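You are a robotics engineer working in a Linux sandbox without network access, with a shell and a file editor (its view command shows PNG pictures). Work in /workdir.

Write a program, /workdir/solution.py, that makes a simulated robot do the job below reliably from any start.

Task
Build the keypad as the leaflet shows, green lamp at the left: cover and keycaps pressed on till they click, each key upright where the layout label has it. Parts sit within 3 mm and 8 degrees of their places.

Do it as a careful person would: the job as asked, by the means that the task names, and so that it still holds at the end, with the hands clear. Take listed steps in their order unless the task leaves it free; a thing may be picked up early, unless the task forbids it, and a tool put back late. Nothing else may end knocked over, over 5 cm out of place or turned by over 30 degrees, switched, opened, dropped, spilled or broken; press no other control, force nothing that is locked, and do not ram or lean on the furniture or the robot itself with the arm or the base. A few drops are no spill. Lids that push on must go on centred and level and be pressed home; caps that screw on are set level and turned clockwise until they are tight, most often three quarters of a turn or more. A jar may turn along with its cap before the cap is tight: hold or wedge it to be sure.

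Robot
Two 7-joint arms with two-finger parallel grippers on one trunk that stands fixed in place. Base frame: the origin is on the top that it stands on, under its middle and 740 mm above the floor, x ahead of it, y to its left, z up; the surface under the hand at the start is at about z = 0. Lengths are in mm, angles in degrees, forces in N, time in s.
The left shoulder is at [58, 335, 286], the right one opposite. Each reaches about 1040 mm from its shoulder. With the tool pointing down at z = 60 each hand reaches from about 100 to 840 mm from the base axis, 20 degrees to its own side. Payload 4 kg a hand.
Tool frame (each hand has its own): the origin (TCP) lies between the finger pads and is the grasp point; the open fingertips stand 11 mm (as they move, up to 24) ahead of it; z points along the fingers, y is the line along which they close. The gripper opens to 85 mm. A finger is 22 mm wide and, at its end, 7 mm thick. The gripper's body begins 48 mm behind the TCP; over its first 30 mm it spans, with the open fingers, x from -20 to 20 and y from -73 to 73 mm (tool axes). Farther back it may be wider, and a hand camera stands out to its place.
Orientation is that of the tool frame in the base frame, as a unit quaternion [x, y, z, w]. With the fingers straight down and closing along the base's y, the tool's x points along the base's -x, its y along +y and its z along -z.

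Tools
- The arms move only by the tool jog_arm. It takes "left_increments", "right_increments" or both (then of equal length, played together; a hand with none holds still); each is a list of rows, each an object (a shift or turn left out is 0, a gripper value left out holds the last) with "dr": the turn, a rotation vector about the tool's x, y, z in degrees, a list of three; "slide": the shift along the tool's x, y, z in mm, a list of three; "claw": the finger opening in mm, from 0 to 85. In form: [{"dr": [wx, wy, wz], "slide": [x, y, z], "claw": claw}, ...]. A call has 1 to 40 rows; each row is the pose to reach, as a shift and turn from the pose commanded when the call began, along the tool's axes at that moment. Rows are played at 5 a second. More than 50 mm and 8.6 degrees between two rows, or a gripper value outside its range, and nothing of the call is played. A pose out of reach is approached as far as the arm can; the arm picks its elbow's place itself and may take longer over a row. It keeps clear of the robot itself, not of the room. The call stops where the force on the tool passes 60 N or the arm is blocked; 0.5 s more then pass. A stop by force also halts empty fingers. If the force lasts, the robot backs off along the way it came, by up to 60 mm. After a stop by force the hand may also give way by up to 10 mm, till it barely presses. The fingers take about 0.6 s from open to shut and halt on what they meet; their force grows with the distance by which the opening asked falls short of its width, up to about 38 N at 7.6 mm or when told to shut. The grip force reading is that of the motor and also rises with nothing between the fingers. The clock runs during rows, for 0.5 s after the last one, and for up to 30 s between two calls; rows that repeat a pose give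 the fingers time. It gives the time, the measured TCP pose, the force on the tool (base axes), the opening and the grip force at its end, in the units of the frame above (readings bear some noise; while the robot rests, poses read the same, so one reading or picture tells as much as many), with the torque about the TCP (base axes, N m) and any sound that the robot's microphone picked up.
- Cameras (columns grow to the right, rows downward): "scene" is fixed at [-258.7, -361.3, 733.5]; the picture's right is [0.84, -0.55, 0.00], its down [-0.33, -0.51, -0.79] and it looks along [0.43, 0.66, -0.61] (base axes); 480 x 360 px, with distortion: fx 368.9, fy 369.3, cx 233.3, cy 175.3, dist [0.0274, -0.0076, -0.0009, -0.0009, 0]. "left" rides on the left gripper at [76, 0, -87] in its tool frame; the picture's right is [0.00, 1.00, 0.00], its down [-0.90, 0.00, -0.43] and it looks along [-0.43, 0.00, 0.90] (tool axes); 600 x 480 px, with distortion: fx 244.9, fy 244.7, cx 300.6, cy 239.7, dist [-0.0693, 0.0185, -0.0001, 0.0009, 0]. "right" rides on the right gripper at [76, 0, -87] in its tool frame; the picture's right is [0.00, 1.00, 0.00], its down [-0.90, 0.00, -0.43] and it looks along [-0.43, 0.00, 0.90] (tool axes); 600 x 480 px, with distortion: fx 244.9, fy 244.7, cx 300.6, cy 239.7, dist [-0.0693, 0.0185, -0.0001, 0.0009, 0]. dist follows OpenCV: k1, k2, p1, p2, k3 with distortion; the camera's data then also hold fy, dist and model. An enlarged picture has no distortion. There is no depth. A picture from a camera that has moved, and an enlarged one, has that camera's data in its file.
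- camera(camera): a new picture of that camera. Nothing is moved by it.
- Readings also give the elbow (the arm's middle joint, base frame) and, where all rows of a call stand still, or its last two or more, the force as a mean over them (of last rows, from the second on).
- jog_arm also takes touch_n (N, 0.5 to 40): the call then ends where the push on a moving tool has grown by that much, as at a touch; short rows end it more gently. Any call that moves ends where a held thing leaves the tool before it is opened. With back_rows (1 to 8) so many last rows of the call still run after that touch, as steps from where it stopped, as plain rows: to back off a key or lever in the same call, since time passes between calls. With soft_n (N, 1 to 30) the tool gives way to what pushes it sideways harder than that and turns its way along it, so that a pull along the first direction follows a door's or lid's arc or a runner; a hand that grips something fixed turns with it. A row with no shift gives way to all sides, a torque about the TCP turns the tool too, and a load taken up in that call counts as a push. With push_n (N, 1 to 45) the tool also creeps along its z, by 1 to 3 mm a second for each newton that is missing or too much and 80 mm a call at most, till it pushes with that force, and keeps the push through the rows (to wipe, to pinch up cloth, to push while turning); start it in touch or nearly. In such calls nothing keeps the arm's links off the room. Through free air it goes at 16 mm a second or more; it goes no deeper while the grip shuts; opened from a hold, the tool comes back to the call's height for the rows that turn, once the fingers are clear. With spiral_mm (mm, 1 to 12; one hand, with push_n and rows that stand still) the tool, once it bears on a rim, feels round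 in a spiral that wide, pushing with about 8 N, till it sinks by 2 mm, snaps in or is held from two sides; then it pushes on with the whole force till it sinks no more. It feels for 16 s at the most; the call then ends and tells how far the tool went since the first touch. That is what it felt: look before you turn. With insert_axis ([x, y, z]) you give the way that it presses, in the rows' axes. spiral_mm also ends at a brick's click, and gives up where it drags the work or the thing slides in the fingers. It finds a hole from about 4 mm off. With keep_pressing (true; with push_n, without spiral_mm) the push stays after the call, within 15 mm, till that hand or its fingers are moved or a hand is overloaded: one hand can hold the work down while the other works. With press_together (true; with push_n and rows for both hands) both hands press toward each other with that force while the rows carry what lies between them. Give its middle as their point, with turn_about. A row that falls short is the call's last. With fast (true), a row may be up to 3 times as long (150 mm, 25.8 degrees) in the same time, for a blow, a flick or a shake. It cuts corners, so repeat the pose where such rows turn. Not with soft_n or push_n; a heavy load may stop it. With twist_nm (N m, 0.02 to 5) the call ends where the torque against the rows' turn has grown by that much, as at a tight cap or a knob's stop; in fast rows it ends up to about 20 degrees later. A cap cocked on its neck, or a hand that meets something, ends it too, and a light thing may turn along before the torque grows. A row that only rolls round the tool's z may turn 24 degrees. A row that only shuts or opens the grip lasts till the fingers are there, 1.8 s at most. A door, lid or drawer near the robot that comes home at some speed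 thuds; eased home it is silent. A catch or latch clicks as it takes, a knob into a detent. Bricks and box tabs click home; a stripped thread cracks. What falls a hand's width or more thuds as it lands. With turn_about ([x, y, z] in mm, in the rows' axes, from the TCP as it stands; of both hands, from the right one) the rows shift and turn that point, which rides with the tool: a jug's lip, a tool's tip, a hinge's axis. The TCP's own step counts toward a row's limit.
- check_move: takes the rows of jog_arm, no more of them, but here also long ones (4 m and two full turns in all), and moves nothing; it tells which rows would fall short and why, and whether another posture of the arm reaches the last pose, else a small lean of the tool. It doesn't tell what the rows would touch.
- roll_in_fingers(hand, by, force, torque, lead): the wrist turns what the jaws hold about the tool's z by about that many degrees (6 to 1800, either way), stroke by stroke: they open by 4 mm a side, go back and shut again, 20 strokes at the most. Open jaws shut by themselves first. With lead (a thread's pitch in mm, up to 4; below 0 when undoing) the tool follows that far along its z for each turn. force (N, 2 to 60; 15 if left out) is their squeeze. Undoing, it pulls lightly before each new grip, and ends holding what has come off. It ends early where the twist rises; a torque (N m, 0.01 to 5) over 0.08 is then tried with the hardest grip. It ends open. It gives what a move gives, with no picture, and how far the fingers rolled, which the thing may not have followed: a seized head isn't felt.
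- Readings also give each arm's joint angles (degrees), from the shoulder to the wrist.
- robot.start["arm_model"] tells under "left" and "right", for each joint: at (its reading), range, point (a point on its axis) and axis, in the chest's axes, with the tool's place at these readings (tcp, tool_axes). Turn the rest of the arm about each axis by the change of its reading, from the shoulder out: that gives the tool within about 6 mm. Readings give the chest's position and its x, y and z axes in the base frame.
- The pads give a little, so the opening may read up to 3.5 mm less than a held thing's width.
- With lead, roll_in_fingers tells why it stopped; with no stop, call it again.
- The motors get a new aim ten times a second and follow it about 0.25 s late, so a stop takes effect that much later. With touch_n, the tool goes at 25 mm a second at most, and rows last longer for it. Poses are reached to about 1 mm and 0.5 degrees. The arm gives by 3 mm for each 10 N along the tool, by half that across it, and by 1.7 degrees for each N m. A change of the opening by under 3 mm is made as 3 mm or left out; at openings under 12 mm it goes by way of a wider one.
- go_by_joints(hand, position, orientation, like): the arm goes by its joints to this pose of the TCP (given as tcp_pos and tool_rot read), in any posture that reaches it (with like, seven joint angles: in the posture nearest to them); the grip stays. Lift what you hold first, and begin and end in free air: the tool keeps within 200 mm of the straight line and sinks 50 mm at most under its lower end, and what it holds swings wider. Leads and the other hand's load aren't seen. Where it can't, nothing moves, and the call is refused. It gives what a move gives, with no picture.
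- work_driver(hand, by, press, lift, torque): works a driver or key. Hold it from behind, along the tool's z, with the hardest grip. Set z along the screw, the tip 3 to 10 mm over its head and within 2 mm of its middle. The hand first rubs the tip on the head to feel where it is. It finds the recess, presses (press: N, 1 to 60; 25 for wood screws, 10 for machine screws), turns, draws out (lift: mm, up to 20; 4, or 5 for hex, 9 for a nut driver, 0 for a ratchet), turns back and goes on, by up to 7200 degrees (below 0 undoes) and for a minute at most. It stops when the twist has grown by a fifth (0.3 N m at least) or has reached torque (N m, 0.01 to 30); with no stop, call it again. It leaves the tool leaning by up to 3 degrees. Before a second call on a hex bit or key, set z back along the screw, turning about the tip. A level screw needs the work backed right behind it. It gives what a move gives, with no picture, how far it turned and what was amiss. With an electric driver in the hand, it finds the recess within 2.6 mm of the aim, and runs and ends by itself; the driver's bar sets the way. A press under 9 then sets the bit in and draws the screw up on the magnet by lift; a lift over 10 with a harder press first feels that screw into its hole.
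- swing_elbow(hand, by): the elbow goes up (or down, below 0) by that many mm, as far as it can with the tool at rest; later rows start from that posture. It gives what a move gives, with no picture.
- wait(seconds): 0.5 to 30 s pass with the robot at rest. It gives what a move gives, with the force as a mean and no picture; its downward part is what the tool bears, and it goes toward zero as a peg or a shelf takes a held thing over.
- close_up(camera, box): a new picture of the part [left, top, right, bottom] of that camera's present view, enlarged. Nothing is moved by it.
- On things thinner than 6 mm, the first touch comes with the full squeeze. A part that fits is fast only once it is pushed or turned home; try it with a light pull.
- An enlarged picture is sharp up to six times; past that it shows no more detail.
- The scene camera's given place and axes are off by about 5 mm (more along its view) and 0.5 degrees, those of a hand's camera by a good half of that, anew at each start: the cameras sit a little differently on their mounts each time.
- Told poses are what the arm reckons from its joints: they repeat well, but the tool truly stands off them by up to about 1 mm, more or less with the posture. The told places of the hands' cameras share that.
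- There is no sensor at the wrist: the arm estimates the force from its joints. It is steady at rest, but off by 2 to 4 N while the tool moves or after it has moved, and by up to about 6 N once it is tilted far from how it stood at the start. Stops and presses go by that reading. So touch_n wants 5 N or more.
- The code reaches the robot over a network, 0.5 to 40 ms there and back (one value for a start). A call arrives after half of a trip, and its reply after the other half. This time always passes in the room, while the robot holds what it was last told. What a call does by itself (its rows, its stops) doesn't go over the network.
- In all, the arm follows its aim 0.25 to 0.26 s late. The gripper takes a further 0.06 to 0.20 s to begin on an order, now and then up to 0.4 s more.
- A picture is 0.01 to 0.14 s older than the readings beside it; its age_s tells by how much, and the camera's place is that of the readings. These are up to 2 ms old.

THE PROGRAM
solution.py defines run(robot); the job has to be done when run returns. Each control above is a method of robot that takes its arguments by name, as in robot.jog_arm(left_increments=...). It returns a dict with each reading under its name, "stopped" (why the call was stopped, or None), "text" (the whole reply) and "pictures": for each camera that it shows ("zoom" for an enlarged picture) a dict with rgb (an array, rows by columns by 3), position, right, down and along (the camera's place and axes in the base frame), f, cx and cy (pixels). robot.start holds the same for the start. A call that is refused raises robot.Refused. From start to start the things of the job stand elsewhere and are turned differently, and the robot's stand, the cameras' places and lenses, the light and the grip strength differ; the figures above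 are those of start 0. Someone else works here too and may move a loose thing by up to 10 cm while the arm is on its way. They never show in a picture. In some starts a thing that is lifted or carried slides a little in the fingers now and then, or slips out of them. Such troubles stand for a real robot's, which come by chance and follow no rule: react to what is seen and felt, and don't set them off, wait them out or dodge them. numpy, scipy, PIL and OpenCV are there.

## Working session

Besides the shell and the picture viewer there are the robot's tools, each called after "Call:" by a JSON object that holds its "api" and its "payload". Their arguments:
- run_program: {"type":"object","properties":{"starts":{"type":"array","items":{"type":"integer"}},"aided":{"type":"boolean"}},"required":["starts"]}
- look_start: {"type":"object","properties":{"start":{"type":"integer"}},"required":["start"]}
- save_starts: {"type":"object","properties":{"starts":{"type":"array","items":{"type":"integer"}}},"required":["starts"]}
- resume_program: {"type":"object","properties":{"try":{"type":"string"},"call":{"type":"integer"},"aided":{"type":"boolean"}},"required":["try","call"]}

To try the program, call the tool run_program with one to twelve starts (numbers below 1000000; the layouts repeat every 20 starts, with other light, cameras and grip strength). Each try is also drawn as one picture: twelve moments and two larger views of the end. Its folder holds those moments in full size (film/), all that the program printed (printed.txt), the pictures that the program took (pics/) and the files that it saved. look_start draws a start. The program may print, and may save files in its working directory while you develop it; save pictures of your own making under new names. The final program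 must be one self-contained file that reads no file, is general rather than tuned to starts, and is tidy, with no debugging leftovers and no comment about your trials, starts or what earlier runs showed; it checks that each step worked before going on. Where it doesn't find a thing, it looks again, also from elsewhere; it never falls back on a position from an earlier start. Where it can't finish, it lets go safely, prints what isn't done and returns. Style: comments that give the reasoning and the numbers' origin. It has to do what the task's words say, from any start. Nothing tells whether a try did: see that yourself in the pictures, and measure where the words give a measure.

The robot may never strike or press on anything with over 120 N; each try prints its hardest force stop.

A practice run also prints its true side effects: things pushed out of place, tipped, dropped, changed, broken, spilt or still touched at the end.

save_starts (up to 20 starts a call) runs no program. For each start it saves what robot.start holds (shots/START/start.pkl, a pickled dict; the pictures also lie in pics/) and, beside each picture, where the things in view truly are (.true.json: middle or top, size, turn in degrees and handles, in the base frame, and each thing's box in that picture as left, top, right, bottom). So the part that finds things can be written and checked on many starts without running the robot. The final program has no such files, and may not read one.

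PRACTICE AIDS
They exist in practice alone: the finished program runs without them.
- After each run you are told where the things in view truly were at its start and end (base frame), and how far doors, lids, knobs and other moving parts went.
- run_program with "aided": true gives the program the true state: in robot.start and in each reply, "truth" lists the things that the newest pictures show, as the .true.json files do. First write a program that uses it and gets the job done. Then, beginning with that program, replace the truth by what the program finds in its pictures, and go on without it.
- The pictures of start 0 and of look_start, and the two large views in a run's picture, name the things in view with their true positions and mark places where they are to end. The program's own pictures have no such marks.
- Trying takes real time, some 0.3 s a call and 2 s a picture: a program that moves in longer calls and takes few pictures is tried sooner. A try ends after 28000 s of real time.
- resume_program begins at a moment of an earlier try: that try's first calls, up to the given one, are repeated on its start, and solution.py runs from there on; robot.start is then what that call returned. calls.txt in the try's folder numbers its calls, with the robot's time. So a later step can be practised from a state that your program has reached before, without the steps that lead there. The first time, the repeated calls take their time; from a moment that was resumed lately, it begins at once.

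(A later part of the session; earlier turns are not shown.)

```bash
cd /workdir && cat dev/l.sh; dev/l.sh 053_start21 345 378 260
```

```text
#!/bin/bash
# l.sh run from to : log lines between two call numbers
f=$(ls -d /workdir/runs/$1 | head -1)/log.txt
awk -v a=$2 -v b=$3 '{ if (match($0,/^   #[0-9]+/)) n=substr($0,5,RLENGTH-4)+0; if (n>=a && n<=b) print }' $f | sed -e 's/stopped in row \([0-9]*\) ([a-z]* hand): the force on the tool changed.*/TOUCH \1/' -e 's/  */ /g' | cut -c1-${4:-330}
 #345 t=577.1 l 2 [ 311.8 274. 71.1 -271.29 -12.02] F [1.2, 1.3, 0.2] w 16.7 42.5 j [24, 24, -2, 136, 26, 27, 42] 
 #346 t=579.9 l 11 [ 311.9 274.2 65.1 -271.29 -12.02] F [2.7, 0.4, -0.6] w 16.7 43.1 j [24, 25, -1, 136, 27, 26, 41] 
 #347 t=581.5 l 2 [ 311.9 274.2 65.1 -271.29 -12.02] F [2.4, 0.2, -1.0] w 22.3 0.1 j [24, 25, -1, 136, 27, 26, 41] 
 #348 t=583.1 l 5 [ 312.3 273.4 82.9 -271.29 -12.02] F [0.4, 0.8, 0.3] w 22.3 0.0 j [23, 22, -3, 135, 24, 30, 43] 
 #349 close_up [241, 204, 362, 301]
 read 10 0.92 other 0.83 [312.11 277.97 30.5 -90.54 0. 0. ] vs guess [-1.3 0.15 -0.17] [([312.0, 278.0, 39.0], -91.0, 0, [31.0, 46.0])]
 #350 t=584.8 l 5 [ 311.8 276.6 82.4 -270. -0.24] F [-0.3, 0.5, -1.4] w 0.0 31.2 j [1, 20, -14, 138, 13, 23, 65] 
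 #351 t=585.9 l 3 [ 312. 277. 71.5 -270.49 0.08] F [-0.8, 0.4, -0.9] w 0.0 31.3 j [1, 22, -13, 139, 14, 20, 65] 
 #352 t=588.6 l 11 [ 312.3 276.9 68.7 -270.49 -0. ] F [-0.4, 2.5, 16.9] w 0.0 32.8 j [2, 23, -12, 139, 14, 19, 64] heard: snap
 #353 t=590.8 l 8 [ 311.8 277. 81.9 -270.49 0.16] F [-0.3, 1.0, -2.3] w 0.0 31.6 j [0, 20, -14, 138, 12, 23, 66] 
== key 4 of the near row
 #354 t=593.4 l 10 [ 236.3 2.8 57.1 -266.27 -12.09] F [0.3, 1.2, 0.3] w 31.9 0.0 j [59, 38, -10, 108, 14, 46, 9] 
 #355 close_up [240, 203, 360, 299]
 read 11 0.93 other 0.83 [236.77 6.48 4. -87.07 0. 0. ] vs guess [-0.32 0.13 -0.92] [([237.0, 7.0, 12.0], -84.0, 0, [4.0, 19.0])]
 #356 t=596.1 l 9 [ 237. 4. 36.3 -267.06 -11.94] F [-1.2, 0.5, -0.4] w 31.9 0.0 j [59, 40, -9, 109, 15, 43, 9] 
 #357 t=597.4 l 2 [ 237. 4. 36.4 -267.06 -11.94] F [-1.3, 0.3, -0.4] w 16.7 42.6 j [59, 40, -9, 109, 15, 43, 9] 
 #358 t=599.0 l 5 [ 236.9 4.3 47.9 -267.06 -11.78] F [-0.4, 0.9, -1.0] w 16.7 42.8 j [58, 39, -10, 109, 14, 45, 9] 
 #359 t=601.3 l 9 [ 311.8 246.7 74.1 -270.48 -12.02] F [0.9, 0.8, 0.0] w 16.1 43.1 j [26, 25, -5, 134, 25, 30, 37] 
 #360 close_up [238, 224, 365, 326]
 read 11 0.88 other 0.78 [311.94 243.4 41.7 -90.2 0.02 -0.05] vs guess [5.83 0.2 0.28] [([312.0, 250.0, 44.0], -91.0, 4, [36.0, 53.0])]
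 #361 t=602.4 l 2 [ 311.8 250.3 72.6 -270.58 -11.37] F [-1.7, -4.8, 4.0] w 16.1 42.7 j [25, 25, -5, 134, 25, 29, 38] 
 #362 t=603.4 l 2 [ 312.7 251.4 72.6 -270.88 -11.61] F [-1.5, -8.6, 6.5] w 16.1 43.1 j [25, 25, -5, 134, 25, 30, 38] 
 #363 t=604.3 l 2 [ 312.8 252.4 73.1 -270.52 -12.02] F [0.8, -9.5, 11.3] w 16.1 42.5 j [26, 25, -4, 134, 26, 29, 37] 
 #364 t=605.2 l 2 [ 312.6 252.9 72.7 -270.62 -11.93] F [2.1, -9.8, 15.1] w 16.1 43.1 j [26, 24, -4, 134, 26, 29, 37] 
 #365 t=607.0 l 13 [ 311.6 251.4 70.3 -270.7 -11.78] F [0.2, -1.0, 3.0] w 16.1 43.1 j [26, 25, -4, 135, 26, 28, 36] TOUCH 6
 #366 t=614.4 l 2 [ 311.6 249.3 67.9 -270.02 -12.18] F [-0.9, 1.4, -1.8] w 16.1 42.5 j [27, 26, -4, 134, 26, 29, 35] the left tool went since the first touch: [0.0, -2.2, -1.8] | heard: snap | stopped in row 2 (left hand): it sank and bears again, or is held f
!! key 4 of the near row: the keycap does not go onto its stem; trying again
 #367 t=616.8 l 9 [ 235.5 2.4 61.6 -267.39 -11.7 ] F [-2.5, 5.5, 27.5] w 16.4 42.6 j [57, 38, -12, 108, 16, 47, 8] 
 #368 t=618.9 l 2 [ 236. 2.2 61.8 -267.46 -11.45] F [2.1, 1.6, -0.4] w 22.0 0.2 j [56, 37, -13, 108, 16, 47, 8] 
 #369 t=620.0 l 3 [ 235.8 3.7 77.4 -267.41 -11.77] F [1.3, 0.5, -2.7] w 22.0 0.0 j [56, 36, -13, 108, 16, 49, 8] 
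 #370 t=622.2 l 8 [ 238.7 5. 90.1 -221.93 -11.91] F [0.6, 1.9, -0.7] w 31.9 0.0 j [54, 34, -6, 107, 0, 51, -17] 
 #371 t=624.3 l 8 [ 238.2 7. 66.5 -175.57 -12.04] F [-5.0, 2.7, 23.8] w 33.2 4.1 j [54, 34, 2, 114, -16, 41, -44] 
!! key 4 of the near row: the left arm fell short of its aim; trying again
 #372 t=625.4 l 3 [ 238.8 6.6 80. -175.72 -12.06] F [0.4, 1.4, 0.6] w 31.9 0.0 j [53, 32, 1, 114, -16, 42, -44] 
 #373 t=627.0 l 5 [ 241.3 6.3 67.3 -176.09 -22.36] F [-1.8, 4.1, 24.4] w 32.9 3.6 j [46, 39, -2, 107, -20, 51, -36] 
!! key 4 of the near row: the left arm fell short of its aim; trying again
 #374 t=628.2 l 3 [ 241.6 6.6 80.1 -176.09 -22.14] F [-1.0, 1.8, -2.8] w 31.9 0.1 j [45, 37, -2, 108, -20, 52, -36] 
 #375 t=630.3 l 8 [ 239. 8.1 89.6 -221.5 -6.16] F [-0.5, 1.4, -0.8] w 31.9 0.0 j [55, 30, -6, 113, 1, 42, -19] 
 #376 t=632.5 l 8 [ 240.7 7.7 64. -265.84 10.11] F [3.7, 5.4, 17.5] w 33.5 4.0 j [45, 29, -16, 129, 16, 14, 12] 
!! key 4 of the near row: the left arm fell short of its aim; trying again
 #377 t=633.6 l 3 [ 237.4 8.2 82.4 -265.91 9.99] F [0.1, -0.1, -2.1] w 31.9 0.1 j [42, 27, -20, 128, 14, 18, 14] 
 #378 t=635.6 l 7 [ 238.9 1.3 65.6 -265.8 -22.08] F [3.5, 4.7, 18.8] w 33.2 3.7 j [63, 43, -6, 98, 13, 61, 8] 
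!! key 4 of the near row: the left arm fell short of its aim; trying again
```

```bash
cd /workdir && grep '^!!\|^==\|heard' runs/053_start37/log.txt | cut -c1-220 | head -120
```

```text
== calibrating on the jig
== laying the back plate
== laying the circuit sheet
== laying the dome sheet
== laying the cover
== pressing the cover on
   #152 t=233.4 l 4 [ 326.1   388.2    54.2  -179.77    0.23] F [-3.7, -1.4, 26.0] w 0.0 32.5 j [-10, 26, 3, 138, -5, 16, 18] heard: snap
   #153 t=235.8 l 9 [ 325.4   388.1    66.6  -179.77    0.23] F [0.6, 0.0, -0.1] w 0.0 34.4 j [-10, 23, 4, 137, -5, 19, 17] heard: pop
   #156 t=241.1 l 4 [ 325.6   388.4    54.   -180.34   -0.23] F [-6.4, -1.2, 26.1] w 0.0 33.1 j [-10, 26, 3, 138, -5, 17, 18] heard: snap
   #157 t=243.4 l 9 [ 327.1   388.8    67.3  -180.23   -0.11] F [0.8, -0.9, 0.1] w 0.0 34.8 j [-10, 23, 4, 137, -4, 20, 18] heard: pop
   #160 t=248.8 l 4 [ 324.8   387.4    54.   -180.23    0.23] F [-2.0, -0.4, 23.9] w 0.0 33.2 j [-10, 26, 3, 138, -5, 16, 18] heard: snap
   #161 t=251.1 l 9 [ 323.8   387.5    67.1  -180.23    0.  ] F [1.4, 0.8, -0.2] w 0.0 34.0 j [-10, 23, 4, 138, -4, 20, 17] heard: pop
   #164 t=256.5 l 4 [ 325.4   387.1    54.1  -179.66    0.11] F [-2.2, 1.3, 23.3] w 0.0 33.1 j [-10, 26, 3, 138, -5, 16, 17] heard: snap
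   #165 t=258.8 l 9 [ 325.3   385.8    67.4  -179.66   -0.  ] F [-0.3, -0.3, -0.2] w 0.0 34.4 j [-9, 23, 4, 137, -4, 20, 17] heard: pop
   #168 t=264.2 l 4 [ 325.4   389.5    54.1  -180.34    0.23] F [-1.9, -5.3, 24.5] w 0.0 33.1 j [-10, 26, 3, 138, -4, 16, 18] heard: snap
   #169 t=266.5 l 9 [ 325.3   390.8    67.2  -180.23    0.23] F [0.4, -0.9, -0.8] w 0.0 34.4 j [-10, 23, 4, 137, -4, 19, 17] heard: pop
   #172 t=272.1 l 4 [ 325.8   387.6    54.2  -179.77   -0.34] F [-6.0, -1.3, 25.3] w 0.0 32.8 j [-10, 26, 3, 138, -5, 17, 17] heard: snap
   #173 t=274.4 l 9 [ 327.7   388.     66.9  -179.77   -0.23] F [0.7, -0.1, -1.5] w 0.0 34.2 j [-8, 23, 5, 137, -6, 20, 18] heard: pop
   #176 t=280.0 l 4 [ 324.7   388.4    53.9  -180.34    0.34] F [1.6, -0.8, 24.2] w 0.0 33.0 j [-10, 26, 4, 138, -6, 16, 20] heard: snap
   #177 t=282.3 l 9 [ 322.5   388.5    67.8  -180.23   -0.11] F [0.9, -0.2, -0.9] w 0.0 34.2 j [-9, 23, 5, 138, -6, 20, 19] heard: pop
   #180 t=287.9 l 4 [ 326.2   386.3    54.2  -180.34    0.11] F [-2.0, 3.7, 25.3] w 0.0 33.4 j [-9, 26, 4, 138, -6, 16, 19] heard: snap
   #181 t=290.2 l 9 [ 325.5   385.3    66.6  -180.34   -0.11] F [-0.2, 0.3, -0.8] w 0.0 34.3 j [-8, 23, 5, 137, -6, 20, 18] heard: pop
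   #184 t=295.7 l 4 [ 325.5   390.     54.   -179.89   -0.  ] F [-2.1, -3.4, 24.3] w 0.0 32.9 j [-10, 26, 4, 138, -6, 17, 20] heard: snap
   #185 t=298.1 l 9 [ 324.8   391.     67.5  -179.77   -0.11] F [-0.3, 0.4, -0.4] w 0.0 34.4 j [-10, 23, 5, 137, -6, 20, 19] heard: pop
   #208 t=329.1 l 4 [325.9  387.    54.   -89.84  -0.08] F [-3.9, -0.6, 27.9] w 0.0 32.9 j [4, 26, 21, 139, -30, 19, -46] heard: snap
   #209 t=331.4 l 9 [325.5  387.5   67.2  -89.84  -0.  ] F [-0.5, -0.2, 0.1] w 0.0 34.1 j [7, 24, 25, 138, -27, 22, -49] heard: pop
   #212 t=336.7 l 4 [326.6 388.1  54.1 -90.4   0. ] F [-4.6, 0.6, 29.0] w 0.0 33.1 j [4, 26, 21, 138, -30, 19, -46] heard: snap
   #213 t=339.1 l 9 [327.6 388.6  67.1 -90.4   0. ] F [0.4, -0.6, 0.7] w 0.0 34.5 j [7, 24, 25, 138, -27, 22, -48] heard: pop
   #216 t=344.4 l 4 [324.9  388.6   54.3  -89.84  -0.  ] F [-1.5, -1.2, 26.9] w 0.0 32.9 j [3, 26, 21, 139, -30, 18, -45] heard: snap
   #217 t=346.7 l 9 [323.  387.8  66.9 -90.    0. ] F [-0.3, 0.8, -0.8] w 0.0 34.9 j [7, 24, 25, 138, -27, 22, -48] heard: pop
   #220 t=352.1 l 4 [326.6  387.4   54.1  -89.84   0.08] F [-2.7, 1.4, 24.9] w 0.0 33.1 j [4, 26, 22, 138, -30, 19, -46] heard: snap
   #221 t=354.4 l 9 [326.  386.4  67.2 -90.    0. ] F [0.2, -0.2, 0.3] w 0.0 35.3 j [7, 24, 25, 138, -27, 22, -49] heard: pop
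   #224 t=359.8 l 4 [325.1  389.5   54.   -89.84  -0.08] F [-2.0, -2.2, 26.4] w 0.0 32.8 j [3, 26, 21, 139, -31, 19, -45] heard: snap
   #225 t=362.1 l 9 [325.  389.5  67.7 -90.    0. ] F [0.6, -1.0, 0.2] w 0.0 35.4 j [7, 24, 25, 138, -27, 22, -48] heard: pop
   #228 t=367.7 l 4 [326.4  388.3   54.1  -89.92   0.  ] F [-6.8, 0.4, 30.5] w 0.0 33.1 j [4, 27, 22, 138, -30, 20, -46] heard: snap
   #229 t=370.0 l 9 [328.2 388.9  67.2 -90.    0. ] F [-0.2, -1.4, -0.2] w 0.0 34.3 j [7, 24, 25, 137, -27, 23, -48] heard: pop
   #232 t=375.5 l 4 [324.2  388.6   54.1  -89.84  -0.16] F [0.5, -2.6, 26.2] w 0.0 32.9 j [3, 26, 21, 139, -31, 18, -45] heard: snap
   #233 t=377.9 l 9 [322.4 388.3  67.3 -90.    0. ] F [0.5, -0.5, -1.1] w 0.0 34.8 j [7, 24, 25, 138, -27, 22, -48] heard: pop
   #236 t=383.4 l 4 [326.5  386.4   54.   -89.84   0.24] F [-3.5, 2.7, 27.0] w 0.0 33.3 j [4, 26, 22, 139, -31, 19, -46] heard: snap
   #237 t=385.7 l 9 [325.5 385.2  67.7 -90.    0. ] F [-0.2, -0.5, -1.4] w 0.0 34.5 j [8, 24, 26, 138, -27, 22, -49] heard: pop
   #240 t=391.3 l 4 [326.3  389.7   54.1  -90.    -0.16] F [-2.2, -3.9, 27.4] w 0.0 33.3 j [3, 26, 21, 138, -31, 19, -45] heard: snap
   #241 t=393.6 l 9 [325.7 391.1  66.3 -90.    0. ] F [0.7, -0.2, -0.3] w 0.0 34.3 j [6, 24, 25, 138, -28, 22, -47] heard: pop
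!! pressing the cover on: stopped in row 2 (left hand): the held thing left the tool; the commanded pose is now the measured one; trying again
   #279 t=452.3 l 4 [ 326.1   387.3    54.   -270.     -0.24] F [-2.3, 1.1, 26.0] w 0.0 32.7 j [-26, 27, -18, 137, 27, 18, 74] heard: snap
   #280 t=454.6 l 9 [ 325.4  386.3   67.5 -270.     0. ] F [-0.4, -0.4, -1.0] w 0.0 32.0 j [-29, 25, -21, 136, 25, 22, 76] heard: pop
   #283 t=460.0 l 4 [ 326.1   389.4    54.1  -270.08   -0.  ] F [-2.9, -3.0, 27.3] w 0.0 32.5 j [-27, 27, -18, 137, 27, 18, 75] heard: snap
   #284 t=462.3 l 9 [ 325.2  390.2   66.7 -270.     0. ] F [-1.0, -1.4, -0.4] w 0.0 31.0 j [-30, 25, -22, 136, 25, 22, 77] heard: pop
   #287 t=467.9 l 4 [ 327.    388.3    54.1  -270.08   -0.16] F [-6.1, -0.7, 27.9] w 0.0 32.9 j [-27, 28, -18, 137, 27, 19, 74] heard: snap
   #288 t=470.2 l 9 [ 328.7  388.3   67.2 -270.     0. ] F [-0.3, 0.7, 0.2] w 0.0 31.2 j [-29, 25, -22, 136, 25, 22, 76] heard: pop
   #291 t=475.7 l 4 [ 324.6   388.5    54.1  -270.16   -0.08] F [0.7, -2.3, 25.2] w 0.0 32.7 j [-27, 27, -18, 138, 28, 18, 74] heard: snap
   #292 t=478.0 l 9 [ 322.7  388.8   67.1 -270.    -0. ] F [-0.5, 0.8, -0.7] w 0.0 31.7 j [-30, 25, -22, 137, 25, 22, 76] heard: pop
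   #295 t=483.6 l 4 [ 325.8   386.3    54.2  -270.     -0.32] F [-2.5, 4.1, 27.1] w 0.0 32.6 j [-26, 27, -18, 138, 28, 18, 73] heard: snap
   #296 t=485.9 l 9 [ 325.1  385.    67.6 -270.     0. ] F [-0.4, -0.1, -1.6] w 0.0 31.6 j [-29, 25, -22, 137, 25, 22, 75] heard: pop
   #299 t=491.5 l 4 [ 325.9   390.2    54.1  -270.16   -0.  ] F [-4.0, -4.5, 27.0] w 0.0 32.9 j [-28, 27, -19, 137, 28, 19, 74] heard: snap
   #300 t=493.8 l 9 [ 325.   390.7   66.3 -270.     0. ] F [0.0, -0.2, -0.9] w 0.0 31.8 j [-30, 25, -22, 136, 26, 22, 76] heard: pop
   #326 t=527.9 l 4 [325.9  381.9   55.4  -90.04  -9.74] F [-2.1, -0.9, 26.8] w 0.0 32.9 j [-16, 27, 7, 136, -32, 24, -36] heard: snap
   #327 t=530.2 l 9 [325.6  382.2   68.7  -90.13  -9.98] F [-0.1, -0.7, -0.3] w 0.0 34.2 j [-15, 25, 10, 135, -30, 27, -39] heard: pop
   #330 t=535.6 l 4 [326.4  380.7   55.5  -89.63  -9.98] F [-5.7, -2.2, 27.3] w 0.0 32.6 j [-15, 27, 8, 135, -32, 25, -38] heard: snap
   #331 t=537.9 l 9 [326.8  381.2   68.3  -89.62 -10.14] F [0.2, 0.3, -0.6] w 0.0 34.8 j [-14, 25, 10, 135, -30, 28, -40] heard: pop
   #334 t=543.3 l 4 [325.3  381.4   55.4  -90.13  -9.41] F [0.5, -0.6, 25.0] w 0.0 33.1 j [-15, 27, 8, 136, -32, 24, -37] heard: snap
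   #335 t=545.6 l 9 [324.2  381.9   68.5  -90.24  -9.74] F [-1.3, 0.9, -1.1] w 0.0 33.9 j [-14, 24, 10, 136, -30, 27, -39] heard: pop
   #338 t=551.0 l 4 [325.7  380.4   55.4  -90.05  -9.9 ] F [-2.4, -0.3, 26.4] w 0.0 33.1 j [-16, 27, 8, 136, -33, 24, -36] heard: snap
   #339 t=553.3 l 9 [325.4  379.6   68.8  -90.07 -10.22] F [-1.5, -0.1, 0.5] w 0.0 34.4 j [-14, 25, 10, 135, -30, 28, -39] heard: pop
   #342 t=558.6 l 4 [325.1  382.6   55.3  -90.09  -9.82] F [-1.3, -2.3, 25.2] w 0.0 33.5 j [-16, 27, 8, 136, -32, 25, -37] heard: snap
   #343 t=561.0 l 9 [324.8  383.7   68.7  -90.09  -9.9 ] F [-0.4, 0.9, -0.3] w 0.0 34.1 j [-14, 25, 11, 135, -30, 28, -39] heard: pop
   #346 t=566.5 l 4 [327.   381.    55.5  -89.93  -9.9 ] F [-5.6, -0.3, 23.8] w 0.0 33.1 j [-15, 27, 8, 136, -32, 25, -37] heard: snap
   #347 t=568.8 l 9 [328.8  381.7   68.7  -89.92 -10.06] F [-1.3, 0.1, -0.8] w 0.0 34.6 j [-14, 25, 10, 135, -30, 28, -40] heard: pop
   #350 t=574.4 l 4 [323.3  380.9   55.6  -90.04  -9.9 ] F [1.6, -2.8, 23.4] w 0.0 33.0 j [-16, 27, 8, 137, -33, 24, -36] heard: snap
   #351 t=576.7 l 9 [321.9  381.3   68.9  -89.91  -9.98] F [-0.1, -0.5, 0.0] w 0.0 34.5 j [-14, 24, 10, 136, -30, 28, -39] heard: pop
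   #354 t=582.3 l 4 [326.1  380.1   55.3  -89.89  -9.66] F [-1.7, 3.0, 23.3] w 0.0 32.9 j [-15, 27, 8, 136, -33, 24, -37] heard: snap
   #355 t=584.6 l 9 [325.6  378.4   68.8  -89.91  -9.98] F [0.2, 0.3, -0.3] w 0.0 34.4 j [-13, 25, 10, 135, -30, 28, -39] heard: pop
   #358 t=590.1 l 4 [325.8  383.6   55.5  -90.06  -9.98] F [-1.7, -5.4, 25.8] w 0.0 32.6 j [-16, 27, 8, 136, -33, 25, -36] heard: snap
   #359 t=592.5 l 9 [325.8  384.4   68.8  -89.92 -10.06] F [0.9, -0.5, -1.1] w 0.0 34.4 j [-14, 25, 11, 135, -30, 28, -38] heard: pop
   #384 t=627.7 l 4 [ 325.3   381.6    55.3  -270.09    9.9 ] F [-2.3, -0.7, 24.8] w 0.0 33.0 j [-33, 28, -15, 135, -6, 21, 116] heard: snap
   #385 t=630.0 l 9 [ 324.8   381.5    69.1  -270.02   10.31] F [-0.2, 1.2, -0.9] w 0.0 31.1 j [-34, 26, -16, 134, -7, 24, 116] heard: pop
   #388 t=635.4 l 4 [ 326.8   381.9    55.4  -269.92    9.57] F [-5.1, -1.1, 25.7] w 0.0 33.4 j [-33, 28, -15, 135, -6, 21, 115] heard: snap
   #389 t=637.7 l 9 [ 327.1   381.5    68.4  -270.07    9.82] F [-0.5, 0.1, -2.1] w 0.0 31.1 j [-32, 26, -14, 134, -8, 24, 117] heard: pop
   #392 t=643.0 l 4 [ 325.3   381.7    55.5  -270.13    9.49] F [-0.2, -1.8, 23.8] w 0.0 32.4 j [-32, 28, -14, 136, -8, 20, 117] heard: snap
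   #393 t=645.4 l 9 [ 323.8   382.2    68.5  -269.91    9.82] F [0.5, 0.1, -1.2] w 0.0 30.8 j [-33, 26, -14, 135, -8, 24, 117] heard: pop
   #396 t=650.7 l 4 [ 325.9   380.3    55.7  -269.91    9.66] F [-2.7, 1.4, 23.4] w 0.0 33.0 j [-32, 28, -14, 135, -8, 21, 116] heard: snap
   #397 t=653.1 l 9 [ 325.3   379.6    68.9  -270.01   10.31] F [-0.9, -0.2, -1.8] w 0.0 30.5 j [-33, 26, -15, 134, -8, 24, 117] heard: pop
   #400 t=658.4 l 4 [ 325.7   382.6    55.4  -270.13    9.65] F [-1.1, -4.9, 24.7] w 0.0 32.6 j [-33, 28, -14, 136, -7, 20, 117] heard: snap
   #401 t=660.7 l 9 [ 325.1   383.1    68.7  -269.91    9.74] F [-2.0, -1.0, -1.1] w 0.0 30.9 j [-34, 26, -15, 135, -7, 24, 116] heard: pop
   #404 t=666.3 l 4 [ 326.6   381.4    55.5  -270.02    9.99] F [-3.8, -3.3, 26.3] w 0.0 33.3 j [-33, 28, -15, 135, -6, 21, 116] heard: snap
   #405 t=668.6 l 9 [ 328.4   381.3    68.9  -270.     10.23] F [0.3, 0.0, -0.6] w 0.0 31.2 j [-34, 26, -16, 134, -7, 24, 116] heard: pop
   #408 t=674.2 l 4 [ 324.4   382.6    55.4  -270.07    9.41] F [-0.6, -1.1, 24.8] w 0.0 32.5 j [-33, 28, -15, 136, -6, 20, 115] heard: snap
   #409 t=676.5 l 9 [ 322.3   382.6    68.5  -270.09    9.9 ] F [-0.2, 0.6, -1.2] w 0.0 31.0 j [-33, 26, -14, 135, -8, 24, 118] heard: pop
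   #412 t=682.1 l 4 [ 326.5   379.6    55.6  -270.      9.41] F [-2.3, 1.2, 24.4] w 0.0 33.1 j [-31, 28, -13, 135, -8, 21, 116] heard: snap
   #413 t=684.4 l 9 [ 325.5   378.6    68.6  -270.09    9.9 ] F [-0.2, -0.1, -1.0] w 0.0 30.9 j [-32, 26, -14, 134, -8, 24, 116] heard: pop
   #416 t=689.9 l 4 [ 325.7   383.1    55.5  -270.21   10.06] F [-0.8, -5.4, 25.1] w 0.0 33.1 j [-34, 28, -15, 135, -8, 21, 118] heard: snap
   #417 t=692.3 l 9 [ 325.3   384.2    68.8  -270.05   10.22] F [1.5, -0.9, 0.2] w 0.0 30.8 j [-34, 26, -15, 134, -8, 24, 118] heard: pop
   #444 t=730.6 l 4 [ 320.    388.9    55.4  -179.76   -9.64] F [-3.8, 2.8, 25.0] w 0.0 32.7 j [-10, 29, 2, 130, 2, 31, 9] heard: snap
   #445 t=732.9 l 9 [ 319.1   388.2    68.9  -179.75   -9.98] F [-0.6, 0.6, -0.8] w 0.0 35.1 j [-10, 27, 2, 129, 2, 34, 10] heard: pop
   #448 t=738.3 l 4 [ 320.1   388.6    55.6  -180.16   -9.98] F [-4.4, 1.9, 24.2] w 0.0 32.7 j [-8, 29, 2, 130, 3, 31, 8] heard: snap
   #449 t=740.6 l 9 [ 321.1   388.4    68.   -180.28  -10.1 ] F [0.0, -0.5, -0.1] w 0.0 34.6 j [-9, 27, 2, 129, 2, 34, 9] heard: pop
   #453 t=747.3 l 4 [ 318.7   388.5    55.3  -180.34   -9.18] F [-0.6, 0.6, 29.3] w 0.0 33.0 j [-10, 29, 2, 131, 2, 30, 10] heard: snap
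   #454 t=749.8 l 10 [ 316.7   388.1    69.1  -180.21   -9.87] F [-0.2, 0.3, -0.8] w 0.0 34.8 j [-10, 27, 2, 130, 2, 34, 10] heard: pop
   #457 t=755.1 l 4 [ 320.    387.4    55.5  -179.65   -9.52] F [-2.3, -0.4, 23.8] w 0.0 32.7 j [-10, 29, 2, 130, 2, 30, 9] heard: snap
   #458 t=757.5 l 9 [ 318.7   386.4    69.   -179.75   -9.98] F [-0.6, -0.1, -1.2] w 0.0 35.2 j [-10, 27, 2, 129, 2, 34, 9] heard: pop
   #461 t=762.8 l 4 [ 319.8   389.2    55.4  -180.34  -10.1 ] F [-2.1, -1.9, 23.9] w 0.0 32.9 j [-10, 29, 2, 130, 2, 31, 10] heard: snap
   #462 t=765.1 l 9 [ 319.1   389.9    68.6  -180.35  -10.44] F [0.3, -0.5, 0.0] w 0.0 34.7 j [-10, 27, 2, 129, 2, 34, 10] heard: pop
   #465 t=770.7 l 4 [ 319.7   388.4    55.4  -179.79   -9.76] F [-5.2, 0.0, 25.0] w 0.0 32.8 j [-9, 29, 2, 130, 2, 31, 9] heard: snap
   #466 t=773.0 l 9 [ 320.9   388.1    68.8  -179.79   -9.76] F [-0.4, 0.5, -1.0] w 0.0 34.1 j [-9, 27, 2, 129, 2, 34, 9] heard: pop
   #469 t=778.6 l 4 [ 318.6   389.     55.4  -180.33   -9.29] F [0.4, 1.2, 23.1] w 0.0 32.6 j [-10, 29, 2, 130, 2, 30, 10] heard: snap
   #470 t=780.9 l 9 [ 316.6   389.2    68.4  -180.21   -9.98] F [0.3, -0.6, -0.2] w 0.0 34.7 j [-10, 27, 2, 130, 2, 34, 10] heard: pop
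   #473 t=786.4 l 4 [ 319.7   386.1    55.4  -179.67   -9.64] F [-1.9, 3.2, 23.6] w 0.0 33.0 j [-9, 29, 2, 130, 2, 30, 9] heard: snap
   #474 t=788.8 l 9 [ 318.1   384.4    68.3  -179.75   -9.98] F [0.3, -0.1, -2.1] w 0.0 35.2 j [-9, 27, 2, 129, 2, 34, 9] heard: pop
   #477 t=794.3 l 4 [ 319.6   390.8    55.6  -180.36   -9.4 ] F [-1.4, -1.6, 21.9] w 0.0 32.6 j [-10, 29, 2, 130, 2, 30, 10] heard: snap
   #478 t=796.6 l 9 [ 319.3   391.5    68.9  -180.25   -9.76] F [-0.6, -0.6, -0.9] w 0.0 34.8 j [-10, 27, 2, 129, 2, 34, 10] heard: pop
   #498 t=824.7 l 4 [ 326.1   394.7    55.6  -270.28   -9.82] F [-1.3, 0.0, 28.9] w 0.0 33.1 j [-12, 27, -11, 139, 47, 20, 47] heard: snap
   #499 t=827.0 l 9 [ 325.5   394.5    68.9  -270.33   -9.99] F [1.2, 0.7, -0.9] w 0.0 34.8 j [-14, 24, -15, 138, 43, 24, 51] heard: pop
   #502 t=832.4 l 4 [ 326.5   394.9    55.5  -269.93   -9.66] F [-2.1, -0.5, 29.8] w 0.0 32.7 j [-12, 27, -12, 138, 46, 21, 47] heard: snap
   #503 t=834.7 l 9 [ 327.6   394.9    68.3  -269.74   -9.9 ] F [0.7, 1.1, -1.6] w 0.0 34.5 j [-15, 25, -15, 137, 42, 24, 51] heard: pop
   #506 t=840.1 l 4 [ 324.7   394.7    55.6  -270.12  -10.06] F [0.7, -0.1, 29.0] w 0.0 32.4 j [-11, 26, -11, 139, 48, 20, 46] heard: snap
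   #507 t=842.4 l 9 [ 323.1   395.2    68.5  -270.23  -10.14] F [0.2, -0.4, -0.3] w 0.0 35.3 j [-14, 24, -15, 138, 43, 24, 50] heard: pop
   #510 t=847.7 l 4 [ 326.4   393.     55.4  -270.11  -10.06] F [-1.2, 0.3, 27.9] w 0.0 32.5 j [-11, 27, -11, 139, 47, 21, 46] heard: snap
   #511 t=850.0 l 9 [ 325.6   392.8    69.   -270.23  -10.14] F [0.6, -0.3, -1.6] w 0.0 34.9 j [-14, 24, -15, 138, 43, 24, 50] heard: pop
   #514 t=855.4 l 4 [ 325.8   395.5    55.2  -269.74   -9.49] F [-2.0, -3.2, 29.5] w 0.0 33.2 j [-12, 27, -11, 139, 47, 20, 46] heard: snap
   #515 t=857.7 l 9 [ 325.1   396.3    68.5  -269.63   -9.82] F [1.0, -0.3, -0.9] w 0.0 34.2 j [-15, 24, -15, 138, 43, 24, 50] heard: pop
   #518 t=863.3 l 4 [ 327.1   394.3    55.6  -270.24   -9.9 ] F [-4.3, -0.9, 28.9] w 0.0 33.0 j [-12, 27, -12, 138, 47, 21, 47] heard: snap
```

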